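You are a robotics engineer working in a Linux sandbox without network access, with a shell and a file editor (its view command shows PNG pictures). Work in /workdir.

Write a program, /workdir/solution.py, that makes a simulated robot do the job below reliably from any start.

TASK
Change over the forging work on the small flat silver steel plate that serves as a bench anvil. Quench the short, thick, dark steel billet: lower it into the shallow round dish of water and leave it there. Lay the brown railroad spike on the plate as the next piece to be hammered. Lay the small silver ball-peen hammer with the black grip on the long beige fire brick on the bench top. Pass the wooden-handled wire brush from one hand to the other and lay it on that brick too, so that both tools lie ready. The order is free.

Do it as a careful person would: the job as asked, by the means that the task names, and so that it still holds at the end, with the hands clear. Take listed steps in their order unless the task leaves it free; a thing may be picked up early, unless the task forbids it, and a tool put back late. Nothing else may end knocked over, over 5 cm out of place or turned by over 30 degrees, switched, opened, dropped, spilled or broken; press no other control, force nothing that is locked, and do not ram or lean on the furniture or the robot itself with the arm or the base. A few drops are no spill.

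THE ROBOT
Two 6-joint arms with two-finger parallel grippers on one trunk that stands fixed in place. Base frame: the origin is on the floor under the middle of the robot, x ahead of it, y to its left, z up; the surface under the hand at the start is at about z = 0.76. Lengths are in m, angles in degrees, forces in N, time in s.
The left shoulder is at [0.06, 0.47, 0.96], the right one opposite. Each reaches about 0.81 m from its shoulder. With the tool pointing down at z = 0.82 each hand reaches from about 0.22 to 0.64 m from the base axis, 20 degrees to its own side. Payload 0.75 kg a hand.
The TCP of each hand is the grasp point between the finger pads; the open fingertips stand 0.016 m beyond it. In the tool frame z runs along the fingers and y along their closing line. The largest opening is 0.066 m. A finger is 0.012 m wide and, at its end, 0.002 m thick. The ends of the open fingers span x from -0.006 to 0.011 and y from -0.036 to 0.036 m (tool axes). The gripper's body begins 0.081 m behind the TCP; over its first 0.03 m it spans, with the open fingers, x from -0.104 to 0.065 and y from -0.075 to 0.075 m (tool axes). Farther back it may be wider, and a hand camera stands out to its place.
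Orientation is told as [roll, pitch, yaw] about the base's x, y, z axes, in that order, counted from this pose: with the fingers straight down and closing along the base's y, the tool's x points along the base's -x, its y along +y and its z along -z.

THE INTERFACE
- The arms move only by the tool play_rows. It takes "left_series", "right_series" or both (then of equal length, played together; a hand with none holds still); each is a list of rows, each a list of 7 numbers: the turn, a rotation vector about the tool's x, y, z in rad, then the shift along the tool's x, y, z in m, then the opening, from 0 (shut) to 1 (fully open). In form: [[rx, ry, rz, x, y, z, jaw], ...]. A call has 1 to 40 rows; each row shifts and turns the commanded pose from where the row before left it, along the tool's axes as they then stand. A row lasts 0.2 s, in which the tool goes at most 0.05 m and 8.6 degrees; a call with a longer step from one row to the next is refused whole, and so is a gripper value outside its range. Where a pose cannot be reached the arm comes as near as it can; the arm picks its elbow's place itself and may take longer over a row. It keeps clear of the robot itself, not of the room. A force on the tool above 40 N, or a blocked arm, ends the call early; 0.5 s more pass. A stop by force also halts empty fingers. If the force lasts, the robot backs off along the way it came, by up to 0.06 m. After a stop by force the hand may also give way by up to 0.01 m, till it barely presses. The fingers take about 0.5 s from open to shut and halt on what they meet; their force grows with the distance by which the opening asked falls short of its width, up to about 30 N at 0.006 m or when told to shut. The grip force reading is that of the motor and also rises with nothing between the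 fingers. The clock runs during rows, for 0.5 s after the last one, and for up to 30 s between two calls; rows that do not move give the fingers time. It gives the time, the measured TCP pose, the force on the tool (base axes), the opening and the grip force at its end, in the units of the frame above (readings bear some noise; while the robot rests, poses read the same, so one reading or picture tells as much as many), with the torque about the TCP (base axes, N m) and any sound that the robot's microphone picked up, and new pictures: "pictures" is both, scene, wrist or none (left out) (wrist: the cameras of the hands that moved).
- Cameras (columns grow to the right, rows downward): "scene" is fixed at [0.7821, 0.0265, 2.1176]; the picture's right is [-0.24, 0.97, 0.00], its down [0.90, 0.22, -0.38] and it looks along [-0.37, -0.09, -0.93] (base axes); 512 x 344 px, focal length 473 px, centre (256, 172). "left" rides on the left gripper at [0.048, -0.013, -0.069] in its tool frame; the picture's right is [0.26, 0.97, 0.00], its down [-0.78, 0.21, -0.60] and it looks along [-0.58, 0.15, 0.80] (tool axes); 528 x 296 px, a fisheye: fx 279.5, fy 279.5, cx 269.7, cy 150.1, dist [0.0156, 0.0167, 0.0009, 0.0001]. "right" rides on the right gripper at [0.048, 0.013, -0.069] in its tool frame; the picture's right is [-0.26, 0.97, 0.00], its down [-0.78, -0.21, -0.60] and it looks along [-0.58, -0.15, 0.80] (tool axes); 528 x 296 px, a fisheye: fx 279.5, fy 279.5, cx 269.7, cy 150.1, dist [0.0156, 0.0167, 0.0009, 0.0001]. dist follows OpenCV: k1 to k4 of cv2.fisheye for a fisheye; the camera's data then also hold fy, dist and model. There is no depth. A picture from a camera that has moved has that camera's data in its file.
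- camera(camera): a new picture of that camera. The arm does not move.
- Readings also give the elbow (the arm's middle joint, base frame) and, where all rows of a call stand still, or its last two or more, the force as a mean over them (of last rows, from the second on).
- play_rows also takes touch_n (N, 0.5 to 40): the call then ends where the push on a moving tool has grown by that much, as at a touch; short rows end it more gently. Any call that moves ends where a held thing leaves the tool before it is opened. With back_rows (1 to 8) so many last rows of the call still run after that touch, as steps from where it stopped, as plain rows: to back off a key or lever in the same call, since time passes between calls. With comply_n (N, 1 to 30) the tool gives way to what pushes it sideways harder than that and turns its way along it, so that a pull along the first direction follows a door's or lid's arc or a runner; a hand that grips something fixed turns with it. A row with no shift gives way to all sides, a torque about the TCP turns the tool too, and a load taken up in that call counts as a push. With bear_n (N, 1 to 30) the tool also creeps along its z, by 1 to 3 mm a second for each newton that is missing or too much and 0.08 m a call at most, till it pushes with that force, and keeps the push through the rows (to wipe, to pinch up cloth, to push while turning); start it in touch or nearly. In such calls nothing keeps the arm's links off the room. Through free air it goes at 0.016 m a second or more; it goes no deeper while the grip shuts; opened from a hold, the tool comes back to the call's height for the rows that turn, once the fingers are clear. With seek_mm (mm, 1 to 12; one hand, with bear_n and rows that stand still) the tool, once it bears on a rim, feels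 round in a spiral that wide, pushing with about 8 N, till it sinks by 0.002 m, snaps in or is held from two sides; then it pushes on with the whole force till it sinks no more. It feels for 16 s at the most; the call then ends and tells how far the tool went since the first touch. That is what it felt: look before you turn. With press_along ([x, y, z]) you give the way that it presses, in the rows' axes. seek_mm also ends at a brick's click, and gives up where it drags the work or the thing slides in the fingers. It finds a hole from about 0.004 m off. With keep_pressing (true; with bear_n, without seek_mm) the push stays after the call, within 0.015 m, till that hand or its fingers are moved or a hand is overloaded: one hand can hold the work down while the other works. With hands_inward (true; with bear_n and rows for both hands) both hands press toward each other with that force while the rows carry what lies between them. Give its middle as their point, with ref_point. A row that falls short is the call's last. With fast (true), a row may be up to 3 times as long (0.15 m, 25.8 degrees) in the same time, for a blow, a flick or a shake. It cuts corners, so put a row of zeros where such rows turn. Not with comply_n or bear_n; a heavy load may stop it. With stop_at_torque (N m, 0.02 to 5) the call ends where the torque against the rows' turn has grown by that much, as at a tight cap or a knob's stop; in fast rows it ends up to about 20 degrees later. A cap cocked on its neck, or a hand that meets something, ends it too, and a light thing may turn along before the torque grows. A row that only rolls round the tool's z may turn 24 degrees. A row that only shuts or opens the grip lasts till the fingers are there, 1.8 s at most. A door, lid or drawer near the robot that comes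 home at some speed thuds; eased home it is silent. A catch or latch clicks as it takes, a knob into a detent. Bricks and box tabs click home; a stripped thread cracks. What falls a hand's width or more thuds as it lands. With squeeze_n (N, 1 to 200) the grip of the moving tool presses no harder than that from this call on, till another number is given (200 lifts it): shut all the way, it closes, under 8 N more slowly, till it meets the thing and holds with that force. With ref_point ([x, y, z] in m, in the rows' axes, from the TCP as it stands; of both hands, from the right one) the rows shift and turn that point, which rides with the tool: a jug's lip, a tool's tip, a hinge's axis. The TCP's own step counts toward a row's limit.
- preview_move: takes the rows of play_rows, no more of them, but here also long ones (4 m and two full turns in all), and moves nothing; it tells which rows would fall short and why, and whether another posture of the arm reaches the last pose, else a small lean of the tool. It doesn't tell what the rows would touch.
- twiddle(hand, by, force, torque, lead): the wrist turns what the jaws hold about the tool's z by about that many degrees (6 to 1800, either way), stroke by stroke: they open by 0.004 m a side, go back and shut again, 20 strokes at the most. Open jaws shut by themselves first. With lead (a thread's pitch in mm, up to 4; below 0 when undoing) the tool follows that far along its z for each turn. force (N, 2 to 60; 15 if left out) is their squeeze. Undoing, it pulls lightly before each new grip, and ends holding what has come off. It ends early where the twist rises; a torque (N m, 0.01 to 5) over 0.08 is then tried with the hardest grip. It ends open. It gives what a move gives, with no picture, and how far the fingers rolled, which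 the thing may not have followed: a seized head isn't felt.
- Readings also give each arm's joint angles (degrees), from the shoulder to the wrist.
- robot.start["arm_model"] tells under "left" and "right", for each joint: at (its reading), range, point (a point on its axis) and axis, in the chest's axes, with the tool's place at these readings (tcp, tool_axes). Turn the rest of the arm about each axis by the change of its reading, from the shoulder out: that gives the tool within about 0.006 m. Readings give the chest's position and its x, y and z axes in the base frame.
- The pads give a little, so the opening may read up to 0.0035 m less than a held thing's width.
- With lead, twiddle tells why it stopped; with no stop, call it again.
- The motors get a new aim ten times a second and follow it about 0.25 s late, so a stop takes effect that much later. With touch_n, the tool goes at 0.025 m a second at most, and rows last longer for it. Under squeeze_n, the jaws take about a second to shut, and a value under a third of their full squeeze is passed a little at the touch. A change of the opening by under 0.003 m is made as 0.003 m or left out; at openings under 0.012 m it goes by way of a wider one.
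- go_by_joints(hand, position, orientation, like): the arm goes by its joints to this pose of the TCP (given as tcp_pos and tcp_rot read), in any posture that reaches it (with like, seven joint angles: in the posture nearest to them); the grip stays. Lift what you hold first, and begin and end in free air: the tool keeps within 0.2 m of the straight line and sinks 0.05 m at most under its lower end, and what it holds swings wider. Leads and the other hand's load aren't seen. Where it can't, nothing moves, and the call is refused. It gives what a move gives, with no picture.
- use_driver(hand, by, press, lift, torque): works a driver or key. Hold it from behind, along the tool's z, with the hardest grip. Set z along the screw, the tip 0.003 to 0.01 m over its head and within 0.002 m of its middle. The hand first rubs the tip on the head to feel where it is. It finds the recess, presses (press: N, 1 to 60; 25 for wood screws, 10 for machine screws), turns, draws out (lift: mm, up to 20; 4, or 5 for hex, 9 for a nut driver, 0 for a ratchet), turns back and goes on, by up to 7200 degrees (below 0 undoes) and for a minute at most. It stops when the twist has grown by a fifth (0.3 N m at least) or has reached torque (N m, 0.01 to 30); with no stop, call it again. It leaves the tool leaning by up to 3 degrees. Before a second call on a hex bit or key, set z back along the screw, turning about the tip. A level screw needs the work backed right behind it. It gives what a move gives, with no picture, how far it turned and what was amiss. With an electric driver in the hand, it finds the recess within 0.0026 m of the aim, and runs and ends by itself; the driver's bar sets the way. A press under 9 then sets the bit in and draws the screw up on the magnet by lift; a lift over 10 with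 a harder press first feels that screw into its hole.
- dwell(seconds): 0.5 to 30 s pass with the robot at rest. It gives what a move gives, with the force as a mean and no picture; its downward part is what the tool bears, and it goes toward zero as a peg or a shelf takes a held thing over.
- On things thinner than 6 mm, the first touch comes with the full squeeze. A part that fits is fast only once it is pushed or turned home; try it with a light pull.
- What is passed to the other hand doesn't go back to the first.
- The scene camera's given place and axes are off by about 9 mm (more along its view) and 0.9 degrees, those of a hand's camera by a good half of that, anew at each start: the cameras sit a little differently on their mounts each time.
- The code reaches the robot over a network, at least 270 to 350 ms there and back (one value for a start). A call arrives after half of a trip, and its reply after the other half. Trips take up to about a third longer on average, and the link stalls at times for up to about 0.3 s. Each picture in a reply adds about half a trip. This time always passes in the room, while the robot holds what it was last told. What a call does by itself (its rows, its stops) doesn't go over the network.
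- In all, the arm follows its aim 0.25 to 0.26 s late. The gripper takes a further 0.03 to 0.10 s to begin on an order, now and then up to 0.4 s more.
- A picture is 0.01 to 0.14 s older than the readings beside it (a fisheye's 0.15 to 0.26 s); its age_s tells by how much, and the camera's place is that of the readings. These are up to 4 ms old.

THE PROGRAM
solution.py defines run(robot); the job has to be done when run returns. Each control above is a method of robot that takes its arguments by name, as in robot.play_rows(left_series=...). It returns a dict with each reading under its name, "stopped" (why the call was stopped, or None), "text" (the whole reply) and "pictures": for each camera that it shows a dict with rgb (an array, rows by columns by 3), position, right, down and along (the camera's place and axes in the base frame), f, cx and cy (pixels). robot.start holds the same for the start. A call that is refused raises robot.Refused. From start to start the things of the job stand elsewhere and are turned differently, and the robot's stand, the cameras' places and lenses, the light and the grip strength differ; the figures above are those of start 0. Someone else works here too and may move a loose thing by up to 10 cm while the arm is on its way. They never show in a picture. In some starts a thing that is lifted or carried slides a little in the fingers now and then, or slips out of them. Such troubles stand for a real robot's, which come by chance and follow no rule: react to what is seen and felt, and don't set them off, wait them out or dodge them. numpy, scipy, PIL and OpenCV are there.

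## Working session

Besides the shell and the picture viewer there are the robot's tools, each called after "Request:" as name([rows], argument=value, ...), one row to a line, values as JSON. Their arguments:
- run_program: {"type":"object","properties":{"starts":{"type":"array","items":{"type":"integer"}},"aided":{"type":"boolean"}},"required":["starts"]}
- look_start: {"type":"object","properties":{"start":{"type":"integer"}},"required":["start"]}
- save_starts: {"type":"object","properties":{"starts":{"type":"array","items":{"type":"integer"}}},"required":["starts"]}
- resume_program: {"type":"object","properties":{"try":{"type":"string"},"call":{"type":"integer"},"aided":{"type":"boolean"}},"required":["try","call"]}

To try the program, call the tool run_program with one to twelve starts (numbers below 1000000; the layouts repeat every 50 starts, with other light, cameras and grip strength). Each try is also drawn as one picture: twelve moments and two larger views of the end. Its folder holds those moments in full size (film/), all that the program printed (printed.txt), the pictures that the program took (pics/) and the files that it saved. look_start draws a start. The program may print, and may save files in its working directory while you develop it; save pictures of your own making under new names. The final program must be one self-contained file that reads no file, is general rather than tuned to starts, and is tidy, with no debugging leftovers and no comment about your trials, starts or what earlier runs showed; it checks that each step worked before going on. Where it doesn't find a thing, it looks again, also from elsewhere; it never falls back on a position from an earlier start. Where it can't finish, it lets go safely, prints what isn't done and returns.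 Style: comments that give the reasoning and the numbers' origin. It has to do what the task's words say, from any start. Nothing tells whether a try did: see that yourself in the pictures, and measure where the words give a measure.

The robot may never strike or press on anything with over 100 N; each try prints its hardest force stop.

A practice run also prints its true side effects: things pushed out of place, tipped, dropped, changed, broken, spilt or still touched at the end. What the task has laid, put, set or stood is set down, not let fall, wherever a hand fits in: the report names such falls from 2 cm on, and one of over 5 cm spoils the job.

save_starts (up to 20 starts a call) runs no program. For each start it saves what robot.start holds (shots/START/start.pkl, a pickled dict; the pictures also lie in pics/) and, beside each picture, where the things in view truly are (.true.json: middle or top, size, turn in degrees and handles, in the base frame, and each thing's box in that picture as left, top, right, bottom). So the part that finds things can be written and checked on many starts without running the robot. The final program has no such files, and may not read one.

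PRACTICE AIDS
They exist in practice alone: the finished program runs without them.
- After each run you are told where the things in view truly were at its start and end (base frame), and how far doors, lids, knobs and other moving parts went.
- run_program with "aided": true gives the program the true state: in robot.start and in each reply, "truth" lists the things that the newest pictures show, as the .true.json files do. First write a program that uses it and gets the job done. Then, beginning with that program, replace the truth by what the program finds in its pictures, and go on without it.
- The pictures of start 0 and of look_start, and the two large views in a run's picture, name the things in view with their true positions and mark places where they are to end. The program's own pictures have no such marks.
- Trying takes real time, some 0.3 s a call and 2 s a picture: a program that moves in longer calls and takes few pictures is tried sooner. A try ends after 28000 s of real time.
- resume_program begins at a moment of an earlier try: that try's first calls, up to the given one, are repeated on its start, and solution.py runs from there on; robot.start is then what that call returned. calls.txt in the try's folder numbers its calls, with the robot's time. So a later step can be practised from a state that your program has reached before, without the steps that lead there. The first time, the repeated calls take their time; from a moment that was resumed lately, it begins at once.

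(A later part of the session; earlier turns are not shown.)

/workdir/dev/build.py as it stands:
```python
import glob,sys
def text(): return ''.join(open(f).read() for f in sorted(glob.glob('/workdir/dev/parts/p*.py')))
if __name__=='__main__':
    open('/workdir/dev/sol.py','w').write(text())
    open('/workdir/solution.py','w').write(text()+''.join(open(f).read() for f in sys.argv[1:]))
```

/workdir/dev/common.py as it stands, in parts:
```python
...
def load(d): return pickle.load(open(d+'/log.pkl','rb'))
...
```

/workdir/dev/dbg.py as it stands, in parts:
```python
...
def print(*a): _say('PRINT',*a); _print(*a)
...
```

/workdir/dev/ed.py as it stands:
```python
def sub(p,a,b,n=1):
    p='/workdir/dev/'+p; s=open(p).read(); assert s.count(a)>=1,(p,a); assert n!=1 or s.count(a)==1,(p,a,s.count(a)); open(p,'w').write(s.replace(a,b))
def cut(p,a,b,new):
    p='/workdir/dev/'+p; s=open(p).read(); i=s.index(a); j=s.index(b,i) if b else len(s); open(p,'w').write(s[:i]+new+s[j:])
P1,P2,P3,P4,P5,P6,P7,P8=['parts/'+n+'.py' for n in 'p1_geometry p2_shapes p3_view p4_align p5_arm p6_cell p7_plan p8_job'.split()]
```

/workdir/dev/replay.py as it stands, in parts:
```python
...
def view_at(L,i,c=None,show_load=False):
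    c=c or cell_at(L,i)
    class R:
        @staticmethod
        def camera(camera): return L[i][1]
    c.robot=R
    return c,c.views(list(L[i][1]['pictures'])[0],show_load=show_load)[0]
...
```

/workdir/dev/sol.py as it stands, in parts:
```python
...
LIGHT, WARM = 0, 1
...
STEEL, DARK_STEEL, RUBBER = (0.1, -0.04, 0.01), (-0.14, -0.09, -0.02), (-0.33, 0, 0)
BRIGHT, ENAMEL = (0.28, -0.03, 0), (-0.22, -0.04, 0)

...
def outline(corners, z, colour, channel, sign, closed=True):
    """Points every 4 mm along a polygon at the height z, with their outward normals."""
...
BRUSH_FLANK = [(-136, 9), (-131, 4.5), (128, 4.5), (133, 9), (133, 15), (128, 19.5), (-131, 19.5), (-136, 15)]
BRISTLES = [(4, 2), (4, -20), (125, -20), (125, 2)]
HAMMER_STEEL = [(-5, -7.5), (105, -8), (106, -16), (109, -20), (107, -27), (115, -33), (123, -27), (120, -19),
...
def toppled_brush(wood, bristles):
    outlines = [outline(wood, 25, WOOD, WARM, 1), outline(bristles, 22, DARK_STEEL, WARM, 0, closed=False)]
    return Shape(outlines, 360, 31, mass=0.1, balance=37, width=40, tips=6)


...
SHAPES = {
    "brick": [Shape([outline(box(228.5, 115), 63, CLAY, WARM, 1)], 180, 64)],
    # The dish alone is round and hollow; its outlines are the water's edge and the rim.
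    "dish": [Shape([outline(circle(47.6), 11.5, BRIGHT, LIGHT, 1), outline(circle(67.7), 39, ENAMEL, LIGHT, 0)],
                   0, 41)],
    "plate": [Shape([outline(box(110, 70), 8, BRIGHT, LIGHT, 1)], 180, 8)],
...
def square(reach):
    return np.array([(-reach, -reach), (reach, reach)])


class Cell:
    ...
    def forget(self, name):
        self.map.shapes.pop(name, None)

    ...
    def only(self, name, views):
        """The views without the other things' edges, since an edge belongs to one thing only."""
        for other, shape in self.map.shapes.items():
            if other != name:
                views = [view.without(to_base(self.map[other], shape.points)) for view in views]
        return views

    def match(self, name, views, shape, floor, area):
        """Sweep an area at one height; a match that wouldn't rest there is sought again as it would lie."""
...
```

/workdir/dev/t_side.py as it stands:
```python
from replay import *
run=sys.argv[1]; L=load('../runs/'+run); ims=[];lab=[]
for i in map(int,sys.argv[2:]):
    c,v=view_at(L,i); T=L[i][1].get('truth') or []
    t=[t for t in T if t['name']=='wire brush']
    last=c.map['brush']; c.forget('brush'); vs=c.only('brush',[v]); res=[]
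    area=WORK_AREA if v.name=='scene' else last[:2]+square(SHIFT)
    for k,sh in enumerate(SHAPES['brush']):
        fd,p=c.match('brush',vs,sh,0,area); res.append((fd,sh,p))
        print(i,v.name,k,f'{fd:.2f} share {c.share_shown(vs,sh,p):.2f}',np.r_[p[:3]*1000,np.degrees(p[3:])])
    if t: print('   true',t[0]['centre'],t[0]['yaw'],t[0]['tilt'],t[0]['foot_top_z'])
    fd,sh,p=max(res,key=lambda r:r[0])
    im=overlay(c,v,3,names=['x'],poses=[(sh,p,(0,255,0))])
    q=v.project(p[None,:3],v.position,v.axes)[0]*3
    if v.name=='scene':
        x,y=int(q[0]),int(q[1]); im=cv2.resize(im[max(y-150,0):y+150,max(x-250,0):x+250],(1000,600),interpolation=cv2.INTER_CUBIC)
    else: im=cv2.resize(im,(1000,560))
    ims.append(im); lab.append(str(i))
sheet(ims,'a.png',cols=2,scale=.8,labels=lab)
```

View /workdir/dev/a.png

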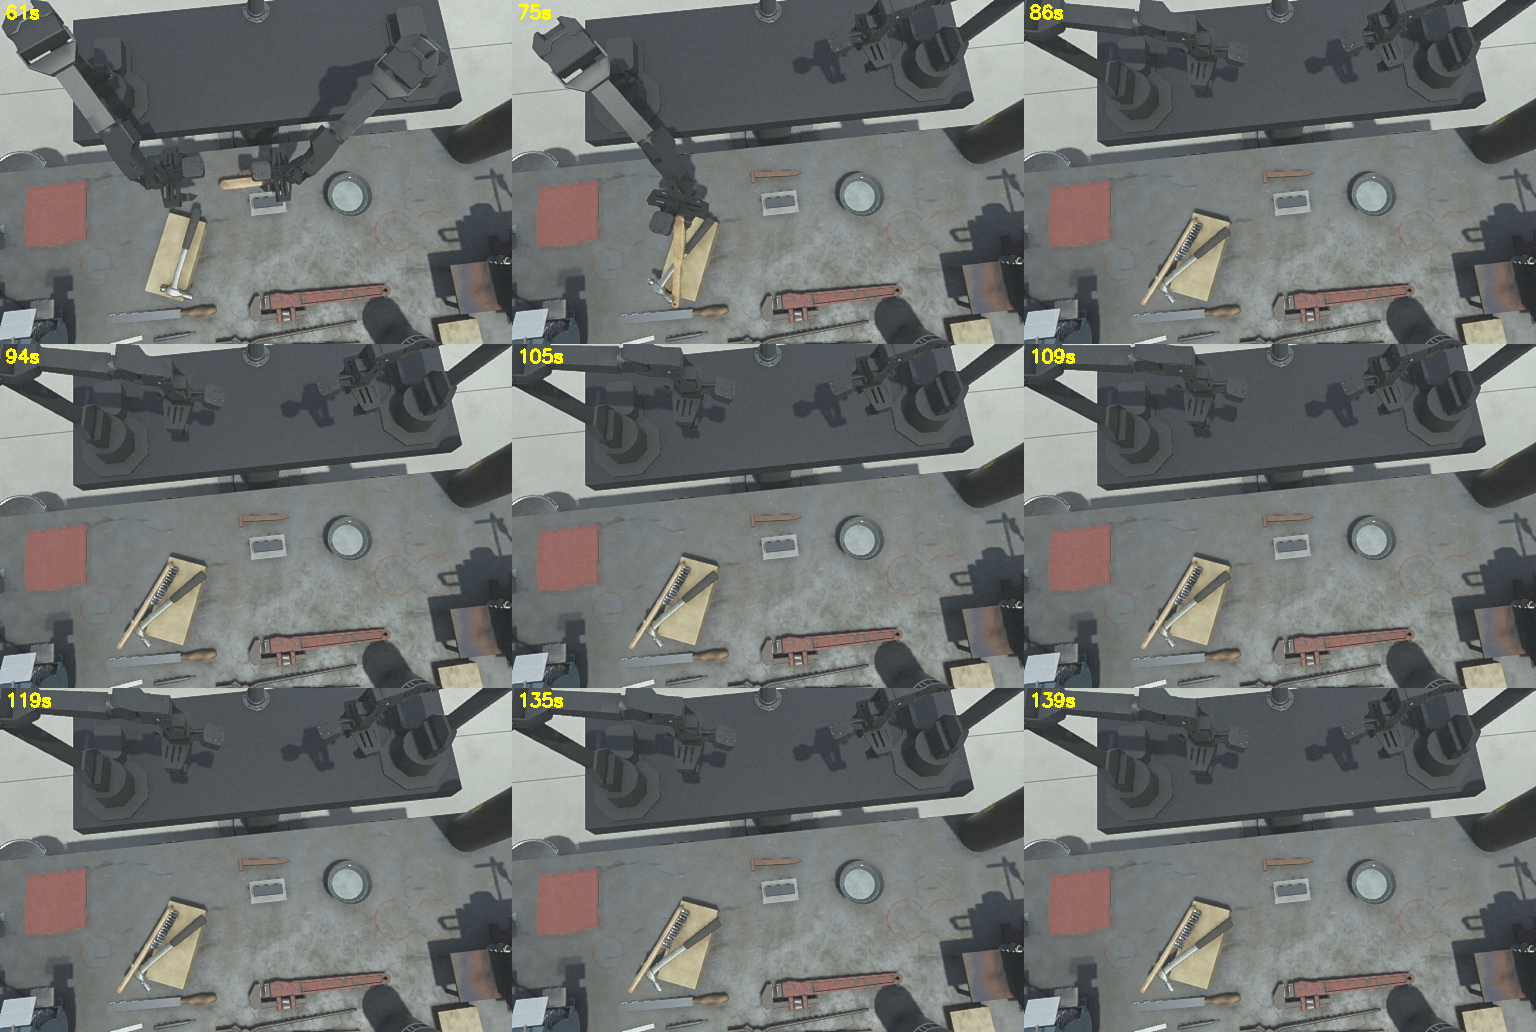

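```bash
cd /workdir/dev && python3 - <<'E'
from ed import *
sub(P2,"BRIGHT, ENAMEL = (0.28, -0.03, 0), (-0.22, -0.04, 0)","BRIGHT, ENAMEL, WIRE = (0.28, -0.03, 0), (-0.22, -0.04, 0), (-0.4, -0.16, -0.01)")
sub(P2,"outline(bristles, 22, DARK_STEEL, WARM, 0, closed=False)","outline(bristles, 22, WIRE, WARM, 0)")
sub(P2,"BRISTLES = [(4, 2), (4, -20), (125, -20), (125, 2)]","BRISTLES = [(4, 4), (4, -20), (125, -20), (125, 4)]")
E
python3 t_side.py 016_start62 54 56 64 66 78 80 103 114 | grep -v true; sed -i 's/c.match(.brush.,vs,sh,0,area)/max((c.match("brush",vs,sh,z,area) for z in (0,.064)),key=lambda r:r[0])/' t_side.py; python3 t_side.py 016_start52 86 105
```

```text
54 scene 0 0.35 share 1.00 [324. 338. 760. -40.   0.   0.]
54 scene 1 0.55 share 1.00 [310.  328.  760.  -42.5   0.    0. ]
54 scene 2 0.50 share 1.00 [328.  346.  760.  -42.5   0.    0. ]
56 left 0 0.19 share 0.68 [309.3 336.  760.  140.    0.    0. ]
56 left 1 0.45 share 0.81 [313.3 324.  760.  -42.5   0.    0. ]
56 left 2 0.37 share 1.00 [399.3 244.  760.  137.5   0.    0. ]
64 scene 0 0.36 share 1.00 [324. 338. 760. -40.   0.   0.]
64 scene 1 0.57 share 1.00 [310.  328.  760.  -42.5   0.    0. ]
64 scene 2 0.50 share 1.00 [328.  346.  760.  -42.5   0.    0. ]
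66 left 0 0.19 share 0.64 [309.7 335.5 760.  142.5   0.    0. ]
66 left 1 0.42 share 0.78 [311.7 325.5 760.  -42.5   0.    0. ]
66 left 2 0.37 share 1.00 [401.7 243.5 760.  137.5   0.    0. ]
78 scene 0 0.36 share 1.00 [318. 334. 760. 135.   0.   0.]
78 scene 1 0.61 share 1.00 [306. 322. 760. -45.   0.   0.]
78 scene 2 0.50 share 1.00 [322. 340. 760. -45.   0.   0.]
80 left 0 0.18 share 0.70 [303.7 331.6 760.  137.5   0.    0. ]
80 left 1 0.44 share 0.83 [307.7 319.6 760.  -45.    0.    0. ]
80 left 2 0.34 share 0.91 [347.7 279.6 760.  135.    0.    0. ]
103 scene 0 0.34 share 1.00 [314. 326. 760. 135.   0.   0.]
103 scene 1 0.57 share 1.00 [302. 314. 760. -45.   0.   0.]
103 scene 2 0.50 share 1.00 [320. 330. 760. -45.   0.   0.]
114 scene 0 0.34 share 1.00 [314. 326. 760. 135.   0.   0.]
114 scene 1 0.56 share 1.00 [302. 312. 760. -45.   0.   0.]
114 scene 2 0.50 share 1.00 [320. 330. 760. -45.   0.   0.]
86 scene 0 0.42 share 0.90 [ 573.8 -411.   794.1  134.3   26.2    0. ]
86 scene 1 0.43 share 0.90 [ 556.  -432.   760.   -37.5    0.     0. ]
86 scene 2 0.44 share 0.90 [ 552.9 -431.6  760.   144.8    0.     0. ]
   true [0.558, -0.381, 0.844] 146.0 85 [0.821, 0.867]
105 scene 0 0.28 share 0.79 [ 585.1 -401.   847.9  -34.8    0.     0. ]
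105 scene 1 0.38 share 0.82 [ 558.  -434.   760.   -37.5    0.     0. ]
105 scene 2 0.38 share 0.84 [ 552. -430.  760.  145.    0.    0.]
   true [0.558, -0.381, 0.844] 146.0 85 [0.821, 0.867]
```

View /workdir/dev/a.png

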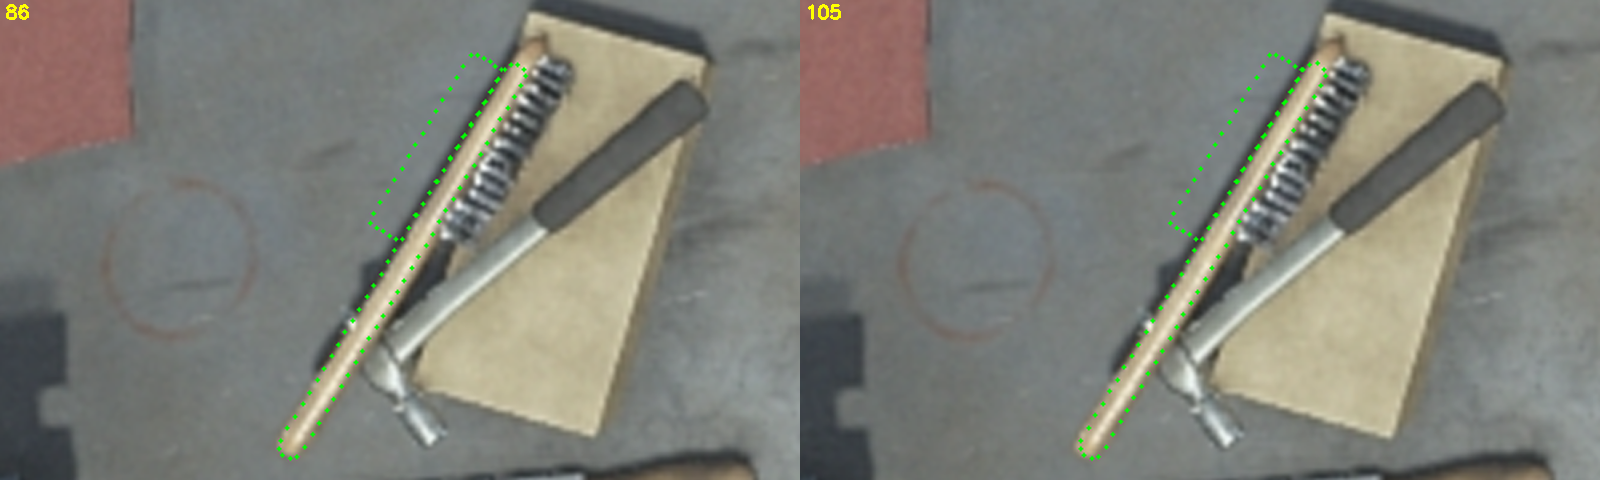

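```bash
cd /workdir/dev && cat > t_upright.py <<'E'
from replay import *
for run in sys.argv[1:]:
    L=load(run); out=[]
    idx=[i for i,(m,q) in enumerate(L) if i and 'scene' in (q.get('pictures') or {}) and not any(q['state'][2].values())]
    for i in (idx[1],idx[-1]):
        c,v=view_at(L,i); T=L[i][1].get('truth') or []
        t=[t for t in T if t['name']=='wire brush']
        if not t or t[0]['tilt']>30: continue
        c.forget('brush'); vs=c.only('brush',[v]); z=.064 if t[0]['foot_top_z'][0]>.8 else 0
        area=np.array(t[0]['centre'][:2])+square(.08)
        out.append(' '.join(f"{c.match('brush',vs,sh,z,area)[0]:.2f}" for sh in SHAPES['brush'])+f' z{z}')
    print(run[-12:],' | '.join(out),flush=True)
E
python3 t_upright.py ../runs/016_* & python3 t_upright.py ../runs/013_*; wait
```

```text
/013_start50 0.83 0.35 0.35 z0 | 0.54 0.24 0.23 z0.064
/016_start13 0.67 0.28 0.29 z0 | 0.39 0.23 0.22 z0.064
/013_start52 0.75 0.31 0.32 z0 | 0.27 0.15 0.14 z0.064
/016_start17 0.70 0.24 0.23 z0 | 0.61 0.23 0.23 z0.064
/013_start53 0.80 0.30 0.30 z0 | 0.38 0.26 0.27 z0.064
/016_start19 0.73 0.23 0.24 z0 | 0.44 0.18 0.18 z0.064
/013_start56 0.77 0.33 0.34 z0 | 0.41 0.26 0.26 z0.064
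/016_start23 0.62 0.38 0.38 z0 | 0.44 0.20 0.22 z0.064
/013_start60 0.65 0.31 0.31 z0 | 0.54 0.30 0.29 z0.064
/016_start27 0.67 0.30 0.34 z0 | 0.29 0.15 0.16 z0.064
/013_start66 0.80 0.31 0.31 z0 | 0.64 0.24 0.24 z0.064
/016_start31 0.80 0.32 0.35 z0 | 0.70 0.26 0.25 z0.064
/013_start67 0.75 0.33 0.30 z0 | 0.37 0.13 0.13 z0.064
/016_start37 0.71 0.24 0.26 z0 | 0.36 0.16 0.15 z0.064
/013_start70 0.75 0.31 0.31 z0 | 0.47 0.29 0.27 z0.064
/016_start52 0.75 0.30 0.32 z0
/016_start62 0.85 0.37 0.35 z0
/013_start71 0.76 0.31 0.33 z0 | 0.47 0.24 0.25 z0.064
/013_start75 0.78 0.37 0.33 z0 | 0.48 0.25 0.24 z0.064
/016_start66 0.79 0.31 0.31 z0 | 0.72 0.26 0.24 z0.064
/016_start75 0.78 0.37 0.33 z0 | 0.44 0.26 0.27 z0.064
/013_start80 0.64 0.22 0.22 z0 | 0.37 0.21 0.22 z0.064
/013_start87 0.71 0.29 0.31 z0 | 0.44 0.25 0.26 z0.064
/016_start80 0.64 0.21 0.22 z0 | 0.36 0.22 0.22 z0.064
```

```bash
cd /workdir/dev && python3 build.py dbg.py
```

```text
(no output)
```

Request:
run_program(starts=[52,62,19,31,5,12,79,30,60,8,38,21], aided=true)

```text
start 52: the program ran to its end; ended at 307 s after 151 calls; force stops 0; side effects: none; picture: runs/020_start52/film.png
truly, at the start (base frame, m): steel billet middle [0.42, -0.03, 0.779], turned -90.0 degrees; flux dish middle [0.425, 0.22, 0.781], turned 7.0 degrees; railroad spike middle [0.335, -0.031, 0.768], turned -93.0 degrees; steel plate middle [0.42, -0.03, 0.764], turned -90.0 degrees; ball-peen hammer middle [0.31, -0.344, 0.77], turned -90.0 degrees; large fire brick middle [0.55, -0.313, 0.792], turned -21.0 degrees; wire brush middle [0.27, 0.1, 0.78], turned -90.0 degrees; right bench drawer middle [0.378, -0.37, 0.644], slid to 0.0 (shut 0.0, open 0.33)
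truly, at the end (base frame, m): steel billet middle [0.432, 0.216, 0.775], turned -60.0 degrees; flux dish middle [0.431, 0.217, 0.781], turned 8.0 degrees; railroad spike middle [0.432, -0.021, 0.776], turned -90.0 degrees; steel plate middle [0.42, -0.03, 0.764], turned -90.0 degrees; ball-peen hammer middle [0.538, -0.272, 0.833], turned 159.0 degrees; large fire brick middle [0.55, -0.313, 0.792], turned -21.0 degrees; wire brush middle [0.566, -0.351, 0.844], turned 159.0 degrees
truly, parts that move: right bench drawer slides from 0 (shut) to 330 (open) mm: 0 at the start, 0 to 0 on the way, 0 at the end; wrench jaw slides from -12 (shut) to 30 (open) mm: -0 at the start, -0 to -0 on the way, -0 at the end; wrench nut turns from -1080 (shut) to 2700 (open) degrees: -0 at the start, -0 to -0 on the way, -0 at the end; box jaw tongs rein turns from -7 (shut) to 28 (open) degrees: -0.1 at the start, -0.1 to -0.1 on the way, -0.1 at the end; left bench drawer slides from 0 (shut) to 330 (open) mm: 0 at the start, 0 to 0 on the way, 0 at the end

start 62: the program ran to its end; ended at 317 s after 145 calls; force stops 0; side effects: none; picture: runs/020_start62/film.png
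truly, at the start (base frame, m): steel billet middle [0.42, 0.07, 0.779], turned -90.0 degrees; flux dish middle [0.568, 0.27, 0.781], turned 145.0 degrees; railroad spike middle [0.337, 0.049, 0.768], turned -90.0 degrees; steel plate middle [0.42, 0.07, 0.764], turned -90.0 degrees; ball-peen hammer middle [0.31, -0.244, 0.77], turned -90.0 degrees; large fire brick middle [0.568, -0.246, 0.792], turned -92.0 degrees; wire brush middle [0.316, 0.307, 0.78], turned -40.0 degrees; right bench drawer middle [0.378, -0.27, 0.644], slid to 0.0 (shut 0.0, open 0.33); pipe wrench middle [0.728, 0.215, 0.773], turned -90.0 degrees
truly, at the end (base frame, m): flux dish middle [0.57, 0.269, 0.781], turned 145.0 degrees; railroad spike middle [0.429, 0.072, 0.776], turned -90.0 degrees; steel plate middle [0.42, 0.07, 0.764], turned -90.0 degrees; ball-peen hammer middle [0.539, -0.276, 0.833], turned -93.0 degrees; large fire brick middle [0.568, -0.246, 0.792], turned -92.0 degrees; wire brush middle [0.6, -0.266, 0.844], turned 81.0 degrees
truly, parts that move: right bench drawer slides from 0 (shut) to 330 (open) mm: 0 at the start, 0 to 0 on the way, 0 at the end; wrench jaw slides from -12 (shut) to 30 (open) mm: -0 at the start, -0 to -0 on the way, -0 at the end; wrench nut turns from -1080 (shut) to 2700 (open) degrees: -0 at the start, -0 to -0 on the way, -0 at the end; left bench drawer slides from 0 (shut) to 330 (open) mm: 0 at the start, 0 to 0 on the way, 0 at the end; box jaw tongs rein turns from -7 (shut) to 28 (open) degrees: -0.1 at the start, -0.1 to -0.1 on the way, -0.1 at the end

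start 19: the program ran to its end; ended at 522 s after 248 calls; force stops 0; side effects: none; picture: runs/020_start19/film.png
truly, at the start (base frame, m): steel billet middle [0.42, -0.03, 0.779], turned -90.0 degrees; flux dish middle [0.59, 0.129, 0.781], turned -180.0 degrees; railroad spike middle [0.317, -0.134, 0.768], turned -2.0 degrees; steel plate middle [0.42, -0.03, 0.764], turned -90.0 degrees; ball-peen hammer middle [0.31, -0.344, 0.77], turned -90.0 degrees; large fire brick middle [0.567, -0.216, 0.792], turned 80.0 degrees; wire brush middle [0.27, 0.1, 0.78], turned -90.0 degrees
truly, at the end (base frame, m): steel billet middle [0.592, 0.127, 0.775], turned -30.0 degrees; flux dish middle [0.593, 0.127, 0.781], turned 180.0 degrees; railroad spike middle [0.415, -0.033, 0.776], turned 89.0 degrees; steel plate middle [0.42, -0.03, 0.764], turned -90.0 degrees; ball-peen hammer middle [0.533, -0.235, 0.833], turned -101.0 degrees; large fire brick middle [0.567, -0.216, 0.792], turned 80.0 degrees; wire brush middle [0.603, -0.198, 0.844], turned -100.0 degrees
truly, parts that move: right bench drawer slides from 0 (shut) to 330 (open) mm: 0 at the start, 0 to 0 on the way, 0 at the end; wrench jaw slides from -12 (shut) to 30 (open) mm: -0 at the start, -0 to -0 on the way, -0 at the end; wrench nut turns from -1080 (shut) to 2700 (open) degrees: -0 at the start, -0 to -0 on the way, -0 at the end; box jaw tongs rein turns from -7 (shut) to 28 (open) degrees: -0.1 at the start, -0.1 to -0.1 on the way, -0.1 at the end; left bench drawer slides from 0 (shut) to 330 (open) mm: 0 at the start, 0 to 0 on the way, 0 at the end
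Trouble: the second hand hasn't closed on the brush.

start 31: the program ran to its end; ended at 416 s after 185 calls; force stops 0; side effects: none; picture: runs/020_start31/film.png
truly, at the start (base frame, m): steel billet middle [0.42, -0.03, 0.779], turned -90.0 degrees; flux dish middle [0.415, 0.141, 0.781], turned 59.0 degrees; railroad spike middle [0.323, -0.058, 0.768], turned -78.0 degrees; steel plate middle [0.42, -0.03, 0.764], turned -90.0 degrees; ball-peen hammer middle [0.31, -0.344, 0.77], turned -90.0 degrees; large fire brick middle [0.504, -0.336, 0.792], turned -152.0 degrees; wire brush middle [0.258, 0.053, 0.78], turned 90.0 degrees; right bench drawer middle [0.378, -0.37, 0.644], slid to 0.0 (shut 0.0, open 0.33); hand file middle [0.715, -0.378, 0.769], turned -91.0 degrees
truly, at the end (base frame, m): steel billet middle [0.417, 0.139, 0.775], turned -104.0 degrees; flux dish middle [0.416, 0.14, 0.781], turned 59.0 degrees; railroad spike middle [0.429, -0.024, 0.776], turned -91.0 degrees; steel plate middle [0.417, -0.031, 0.764], turned -90.0 degrees; ball-peen hammer middle [0.47, -0.318, 0.833], turned -154.0 degrees; large fire brick middle [0.504, -0.336, 0.792], turned -152.0 degrees; wire brush middle [0.503, -0.372, 0.842], turned 22.0 degrees
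truly, parts that move: right bench drawer slides from 0 (shut) to 330 (open) mm: 0 at the start, 0 to 0 on the way, 0 at the end; wrench jaw slides from -12 (shut) to 30 (open) mm: -0 at the start, -0 to -0 on the way, -0 at the end; wrench nut turns from -1080 (shut) to 2700 (open) degrees: -0 at the start, -0 to -0 on the way, -0 at the end; box jaw tongs rein turns from -7 (shut) to 28 (open) degrees: -0.1 at the start, -0.1 to -0.1 on the way, -0.1 at the end; left bench drawer slides from 0 (shut) to 330 (open) mm: 0 at the start, 0 to 0 on the way, 0 at the end; grinding wheel turns from 0 (shut) to 360 (open) degrees: 0 at the start, 0 to 0 on the way, 0 at the end
Trouble: the brush has slipped out of the left hand.

start 5: the program ran to its end; ended at 283 s after 129 calls; force stops 0; side effects: none; picture: runs/020_start5/film.png
truly, at the start (base frame, m): steel billet middle [0.42, 0.02, 0.779], turned -90.0 degrees; flux dish middle [0.528, 0.265, 0.781], turned -115.0 degrees; railroad spike middle [0.289, -0.091, 0.768], turned 2.0 degrees; steel plate middle [0.42, 0.02, 0.764], turned -90.0 degrees; ball-peen hammer middle [0.31, -0.294, 0.77], turned -90.0 degrees; large fire brick middle [0.585, -0.213, 0.792], turned -72.0 degrees; wire brush middle [0.286, 0.101, 0.78], turned -81.0 degrees; right bench drawer middle [0.378, -0.32, 0.644], slid to 0.0 (shut 0.0, open 0.33); hand file middle [0.715, -0.328, 0.769], turned -91.0 degrees; pipe wrench middle [0.728, 0.165, 0.773], turned -90.0 degrees
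truly, at the end (base frame, m): steel billet middle [0.534, 0.263, 0.775], turned -59.0 degrees; flux dish middle [0.532, 0.262, 0.781], turned -115.0 degrees; railroad spike middle [0.415, 0.021, 0.776], turned 90.0 degrees; steel plate middle [0.42, 0.02, 0.764], turned -90.0 degrees; ball-peen hammer middle [0.563, -0.255, 0.833], turned -72.0 degrees; large fire brick middle [0.585, -0.213, 0.792], turned -72.0 degrees; wire brush middle [0.614, -0.183, 0.844], turned -79.0 degrees
truly, parts that move: right bench drawer slides from 0 (shut) to 330 (open) mm: 0 at the start, 0 to 0 on the way, 0 at the end; wrench jaw slides from -12 (shut) to 30 (open) mm: -0 at the start, -0 to -0 on the way, -0 at the end; wrench nut turns from -1080 (shut) to 2700 (open) degrees: -0 at the start, -0 to -0 on the way, -0 at the end; box jaw tongs rein turns from -7 (shut) to 28 (open) degrees: -0.1 at the start, -0.1 to -0.1 on the way, -0.1 at the end; left bench drawer slides from 0 (shut) to 330 (open) mm: 0 at the start, 0 to 0 on the way, 0 at the end; forge door turns from 0 (shut) to 100 (open) degrees: 0 at the start, 0 to 0 on the way, 0 at the end

start 12: the program ran to its end; ended at 362 s after 169 calls; force stops 0; side effects: none; picture: runs/020_start12/film.png
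truly, at the start (base frame, m): steel billet middle [0.42, 0.07, 0.779], turned -90.0 degrees; flux dish middle [0.568, 0.27, 0.781], turned 145.0 degrees; railroad spike middle [0.337, 0.049, 0.768], turned -90.0 degrees; steel plate middle [0.42, 0.07, 0.764], turned -90.0 degrees; ball-peen hammer middle [0.31, -0.244, 0.77], turned -90.0 degrees; large fire brick middle [0.568, -0.246, 0.792], turned -92.0 degrees; wire brush middle [0.316, 0.307, 0.78], turned -40.0 degrees
truly, at the end (base frame, m): flux dish middle [0.571, 0.268, 0.781], turned 145.0 degrees; railroad spike middle [0.429, 0.072, 0.776], turned -90.0 degrees; steel plate middle [0.418, 0.071, 0.764], turned -90.0 degrees; ball-peen hammer middle [0.534, -0.274, 0.833], turned -93.0 degrees; large fire brick middle [0.568, -0.246, 0.792], turned -92.0 degrees; wire brush middle [0.597, -0.274, 0.838], turned 80.0 degrees
truly, parts that move: right bench drawer slides from 0 (shut) to 330 (open) mm: 0 at the start, 0 to 0 on the way, 0 at the end; wrench jaw slides from -12 (shut) to 30 (open) mm: -0 at the start, -0 to -0 on the way, -0 at the end; wrench nut turns from -1080 (shut) to 2700 (open) degrees: -0 at the start, -0 to -0 on the way, -0 at the end; box jaw tongs rein turns from -7 (shut) to 28 (open) degrees: -0.1 at the start, -0.1 to -0.1 on the way, -0.1 at the end; left bench drawer slides from 0 (shut) to 330 (open) mm: 0 at the start, 0 to 0 on the way, 0 at the end
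Trouble: the brush has slipped out of the left hand.

start 79: the program ran to its end; ended at 452 s after 215 calls; force stops 0; side effects: none; picture: runs/020_start79/film.png
truly, at the start (base frame, m): steel billet middle [0.42, -0.03, 0.779], turned -90.0 degrees; flux dish middle [0.496, 0.233, 0.781], turned -89.0 degrees; railroad spike middle [0.345, -0.124, 0.768], turned 179.0 degrees; steel plate middle [0.42, -0.03, 0.764], turned -90.0 degrees; ball-peen hammer middle [0.31, -0.344, 0.77], turned -90.0 degrees; large fire brick middle [0.558, -0.284, 0.792], turned -13.0 degrees; wire brush middle [0.303, 0.178, 0.78], turned 123.0 degrees; pipe wrench middle [0.728, 0.115, 0.773], turned -90.0 degrees; left bench drawer middle [0.378, 0.41, 0.644], slid to 0.0 (shut 0.0, open 0.33)
truly, at the end (base frame, m): steel billet middle [0.498, 0.232, 0.775], turned -60.0 degrees; flux dish middle [0.498, 0.231, 0.781], turned -89.0 degrees; railroad spike middle [0.423, -0.017, 0.776], turned -91.0 degrees; steel plate middle [0.42, -0.03, 0.764], turned -90.0 degrees; ball-peen hammer middle [0.538, -0.24, 0.833], turned 167.0 degrees; large fire brick middle [0.558, -0.284, 0.792], turned -13.0 degrees; wire brush middle [0.567, -0.313, 0.844], turned 166.0 degrees
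truly, parts that move: left bench drawer slides from 0 (shut) to 330 (open) mm: 0 at the start, 0 to 0 on the way, 0 at the end; right bench drawer slides from 0 (shut) to 330 (open) mm: 0 at the start, 0 to 0 on the way, 0 at the end; wrench jaw slides from -12 (shut) to 30 (open) mm: -0 at the start, -0 to -0 on the way, -0 at the end; wrench nut turns from -1080 (shut) to 2700 (open) degrees: -0 at the start, -0 to -0 on the way, -0 at the end; box jaw tongs rein turns from -7 (shut) to 28 (open) degrees: -0.1 at the start, -0.1 to -0.1 on the way, -0.1 at the end; forge door turns from 0 (shut) to 100 (open) degrees: 0 at the start, 0 to 0 on the way, 0 at the end; igniter button slides from 0 (shut) to 8 (open) mm: -0 at the start, -0 to -0 on the way, -0 at the end
Trouble: the second hand hasn't closed on the brush.

start 30: the program ran to its end; ended at 427 s after 180 calls; force stops 1, the hardest at 40 N; side effects: none; picture: runs/020_start30/film.png
truly, at the start (base frame, m): steel billet middle [0.42, -0.08, 0.779], turned -90.0 degrees; flux dish middle [0.399, 0.085, 0.781], turned -14.0 degrees; railroad spike middle [0.337, -0.101, 0.768], turned -90.0 degrees; steel plate middle [0.42, -0.08, 0.764], turned -90.0 degrees; ball-peen hammer middle [0.31, -0.394, 0.77], turned -90.0 degrees; large fire brick middle [0.488, -0.289, 0.792], turned 128.0 degrees; wire brush middle [0.267, 0.15, 0.78], turned 89.0 degrees; pipe wrench middle [0.728, 0.065, 0.773], turned -90.0 degrees
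truly, at the end (base frame, m): steel billet middle [0.405, 0.078, 0.775], turned -75.0 degrees; flux dish middle [0.403, 0.078, 0.781], turned -14.0 degrees; railroad spike middle [0.416, -0.084, 0.776], turned 83.0 degrees; steel plate middle [0.419, -0.08, 0.764], turned -90.0 degrees; ball-peen hammer middle [0.482, -0.332, 0.833], turned -53.0 degrees; large fire brick middle [0.488, -0.289, 0.792], turned 128.0 degrees; wire brush middle [0.506, -0.254, 0.844], turned -51.0 degrees; oil quench can middle [0.305, 0.575, 0.93], turned -80.0 degrees
truly, parts that move: right bench drawer slides from 0 (shut) to 330 (open) mm: 0 at the start, 0 to 0 on the way, 0 at the end; wrench jaw slides from -12 (shut) to 30 (open) mm: -0 at the start, -0 to -0 on the way, -0 at the end; wrench nut turns from -1080 (shut) to 2700 (open) degrees: -0 at the start, -0 to -0 on the way, -0 at the end; box jaw tongs rein turns from -7 (shut) to 28 (open) degrees: -0.1 at the start, -0.1 to -0.1 on the way, -0.1 at the end; left bench drawer slides from 0 (shut) to 330 (open) mm: 0 at the start, 0 to 0 on the way, 0 at the end
Trouble: the brush has slipped out of the left hand.

start 60: the program ran to its end; ended at 295 s after 141 calls; force stops 0; side effects: none; picture: runs/020_start60/film.png
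truly, at the start (base frame, m): steel billet middle [0.42, 0.02, 0.779], turned -90.0 degrees; flux dish middle [0.57, 0.174, 0.781], turned -172.0 degrees; railroad spike middle [0.337, -0.001, 0.768], turned -90.0 degrees; steel plate middle [0.42, 0.02, 0.764], turned -90.0 degrees; ball-peen hammer middle [0.31, -0.294, 0.77], turned -90.0 degrees; large fire brick middle [0.508, -0.28, 0.792], turned 126.0 degrees; wire brush middle [0.26, 0.064, 0.78], turned -92.0 degrees; pipe wrench middle [0.728, 0.165, 0.773], turned -90.0 degrees
truly, at the end (base frame, m): flux dish middle [0.572, 0.172, 0.781], turned -171.0 degrees; railroad spike middle [0.427, 0.021, 0.776], turned -89.0 degrees; steel plate middle [0.42, 0.02, 0.764], turned -90.0 degrees; ball-peen hammer middle [0.5, -0.322, 0.833], turned -54.0 degrees; large fire brick middle [0.508, -0.28, 0.792], turned 126.0 degrees; wire brush middle [0.543, -0.275, 0.844], turned 119.0 degrees
truly, parts that move: right bench drawer slides from 0 (shut) to 330 (open) mm: 0 at the start, 0 to 0 on the way, 0 at the end; wrench jaw slides from -12 (shut) to 30 (open) mm: -0 at the start, -0 to -0 on the way, -0 at the end; wrench nut turns from -1080 (shut) to 2700 (open) degrees: -0 at the start, -0 to -0 on the way, -0 at the end; left bench drawer slides from 0 (shut) to 330 (open) mm: 0 at the start, 0 to 0 on the way, 0 at the end; box jaw tongs rein turns from -7 (shut) to 28 (open) degrees: -0.1 at the start, -0.1 to -0.1 on the way, -0.1 at the end

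start 8: the program ran to its end; ended at 283 s after 130 calls; force stops 0; side effects: none; picture: runs/020_start8/film.png
truly, at the start (base frame, m): steel billet middle [0.42, 0.02, 0.779], turned -90.0 degrees; flux dish middle [0.413, 0.23, 0.781], turned -157.0 degrees; railroad spike middle [0.404, -0.078, 0.768], turned -172.0 degrees; steel plate middle [0.42, 0.02, 0.764], turned -90.0 degrees; ball-peen hammer middle [0.31, -0.294, 0.77], turned -90.0 degrees; large fire brick middle [0.567, -0.274, 0.792], turned -94.0 degrees; wire brush middle [0.27, 0.15, 0.78], turned -90.0 degrees; pipe wrench middle [0.728, 0.165, 0.773], turned -90.0 degrees; right bench drawer middle [0.378, -0.32, 0.644], slid to 0.0 (shut 0.0, open 0.33); wrench nut middle [0.753, 0.035, 0.777], turned to -0.0 degrees (shut -1080.0, open 2700.0); wrench jaw middle [0.738, -0.018, 0.777], slid to -0.0 (shut -0.012, open 0.03)
truly, at the end (base frame, m): steel billet middle [0.419, 0.225, 0.775], turned -75.0 degrees; flux dish middle [0.417, 0.226, 0.781], turned -157.0 degrees; railroad spike middle [0.428, 0.031, 0.776], turned -90.0 degrees; steel plate middle [0.42, 0.02, 0.764], turned -90.0 degrees; ball-peen hammer middle [0.534, -0.299, 0.833], turned -95.0 degrees; large fire brick middle [0.567, -0.274, 0.792], turned -94.0 degrees; wire brush middle [0.605, -0.254, 0.844], turned -94.0 degrees
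truly, parts that move: right bench drawer slides from 0 (shut) to 330 (open) mm: 0 at the start, 0 to 0 on the way, 0 at the end; wrench nut turns from -1080 (shut) to 2700 (open) degrees: -0 at the start, -0 to -0 on the way, -0 at the end; wrench jaw slides from -12 (shut) to 30 (open) mm: -0 at the start, -0 to -0 on the way, -0 at the end; box jaw tongs rein turns from -7 (shut) to 28 (open) degrees: -0.1 at the start, -0.1 to -0.1 on the way, -0.1 at the end; left bench drawer slides from 0 (shut) to 330 (open) mm: 0 at the start, 0 to 0 on the way, 0 at the end; grinding wheel turns from 0 (shut) to 360 (open) degrees: 0 at the start, 0 to 0 on the way, 0 at the end; grinder switch turns from -22 (shut) to 22 (open) degrees: -22 at the start, -22 to -22 on the way, -22 at the end

start 38: the program ran to its end; ended at 279 s after 131 calls; force stops 0; side effects: none; picture: runs/020_start38/film.png
truly, at the start (base frame, m): steel billet middle [0.42, 0.07, 0.779], turned -90.0 degrees; flux dish middle [0.406, 0.375, 0.781], turned 22.0 degrees; railroad spike middle [0.338, 0.085, 0.768], turned -87.0 degrees; steel plate middle [0.42, 0.07, 0.764], turned -90.0 degrees; ball-peen hammer middle [0.31, -0.244, 0.77], turned -90.0 degrees; large fire brick middle [0.453, -0.281, 0.792], turned 81.0 degrees; wire brush middle [0.254, 0.272, 0.78], turned 85.0 degrees; right bench drawer middle [0.378, -0.27, 0.644], slid to 0.0 (shut 0.0, open 0.33)
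truly, at the end (base frame, m): flux dish middle [0.41, 0.373, 0.781], turned 22.0 degrees; railroad spike middle [0.432, 0.073, 0.776], turned -90.0 degrees; steel plate middle [0.42, 0.07, 0.764], turned -90.0 degrees; ball-peen hammer middle [0.419, -0.301, 0.833], turned -100.0 degrees; large fire brick middle [0.453, -0.281, 0.792], turned 81.0 degrees; wire brush middle [0.486, -0.305, 0.844], turned 82.0 degrees
truly, parts that move: right bench drawer slides from 0 (shut) to 330 (open) mm: 0 at the start, 0 to 0 on the way, 0 at the end; wrench jaw slides from -12 (shut) to 30 (open) mm: -0 at the start, -0 to -0 on the way, -0 at the end; left bench drawer slides from 0 (shut) to 330 (open) mm: 0 at the start, 0 to 0 on the way, 0 at the end; wrench nut turns from -1080 (shut) to 2700 (open) degrees: -0 at the start, -0 to -0 on the way, -0 at the end; box jaw tongs rein turns from -7 (shut) to 28 (open) degrees: -0.1 at the start, -0.1 to -0.1 on the way, -0.1 at the end; igniter button slides from 0 (shut) to 8 (open) mm: -0 at the start, -0 to -0 on the way, -0 at the end

start 21: the program ran to its end; ended at 294 s after 137 calls; force stops 0; side effects: none; picture: runs/020_start21/film.png
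truly, at the start (base frame, m): steel billet middle [0.42, 0.02, 0.779], turned -90.0 degrees; flux dish middle [0.39, 0.285, 0.781], turned 78.0 degrees; railroad spike middle [0.33, -0.04, 0.768], turned -91.0 degrees; steel plate middle [0.42, 0.02, 0.764], turned -90.0 degrees; ball-peen hammer middle [0.31, -0.294, 0.77], turned -90.0 degrees; large fire brick middle [0.543, -0.232, 0.792], turned -71.0 degrees; wire brush middle [0.27, 0.15, 0.78], turned -90.0 degrees; right bench drawer middle [0.378, -0.32, 0.644], slid to 0.0 (shut 0.0, open 0.33)
truly, at the end (base frame, m): flux dish middle [0.396, 0.279, 0.781], turned 78.0 degrees; railroad spike middle [0.43, 0.023, 0.776], turned -90.0 degrees; steel plate middle [0.42, 0.02, 0.764], turned -90.0 degrees; ball-peen hammer middle [0.521, -0.27, 0.833], turned -71.0 degrees; large fire brick middle [0.543, -0.232, 0.792], turned -71.0 degrees; wire brush middle [0.573, -0.201, 0.844], turned -79.0 degrees
truly, parts that move: right bench drawer slides from 0 (shut) to 330 (open) mm: 0 at the start, 0 to 0 on the way, 0 at the end; wrench jaw slides from -12 (shut) to 30 (open) mm: -0 at the start, -0 to -0 on the way, -0 at the end; wrench nut turns from -1080 (shut) to 2700 (open) degrees: -0 at the start, -0 to -0 on the way, -0 at the end; box jaw tongs rein turns from -7 (shut) to 28 (open) degrees: -0.1 at the start, -0.1 to -0.1 on the way, -0.1 at the end; left bench drawer slides from 0 (shut) to 330 (open) mm: 0 at the start, 0 to 0 on the way, 0 at the end
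```

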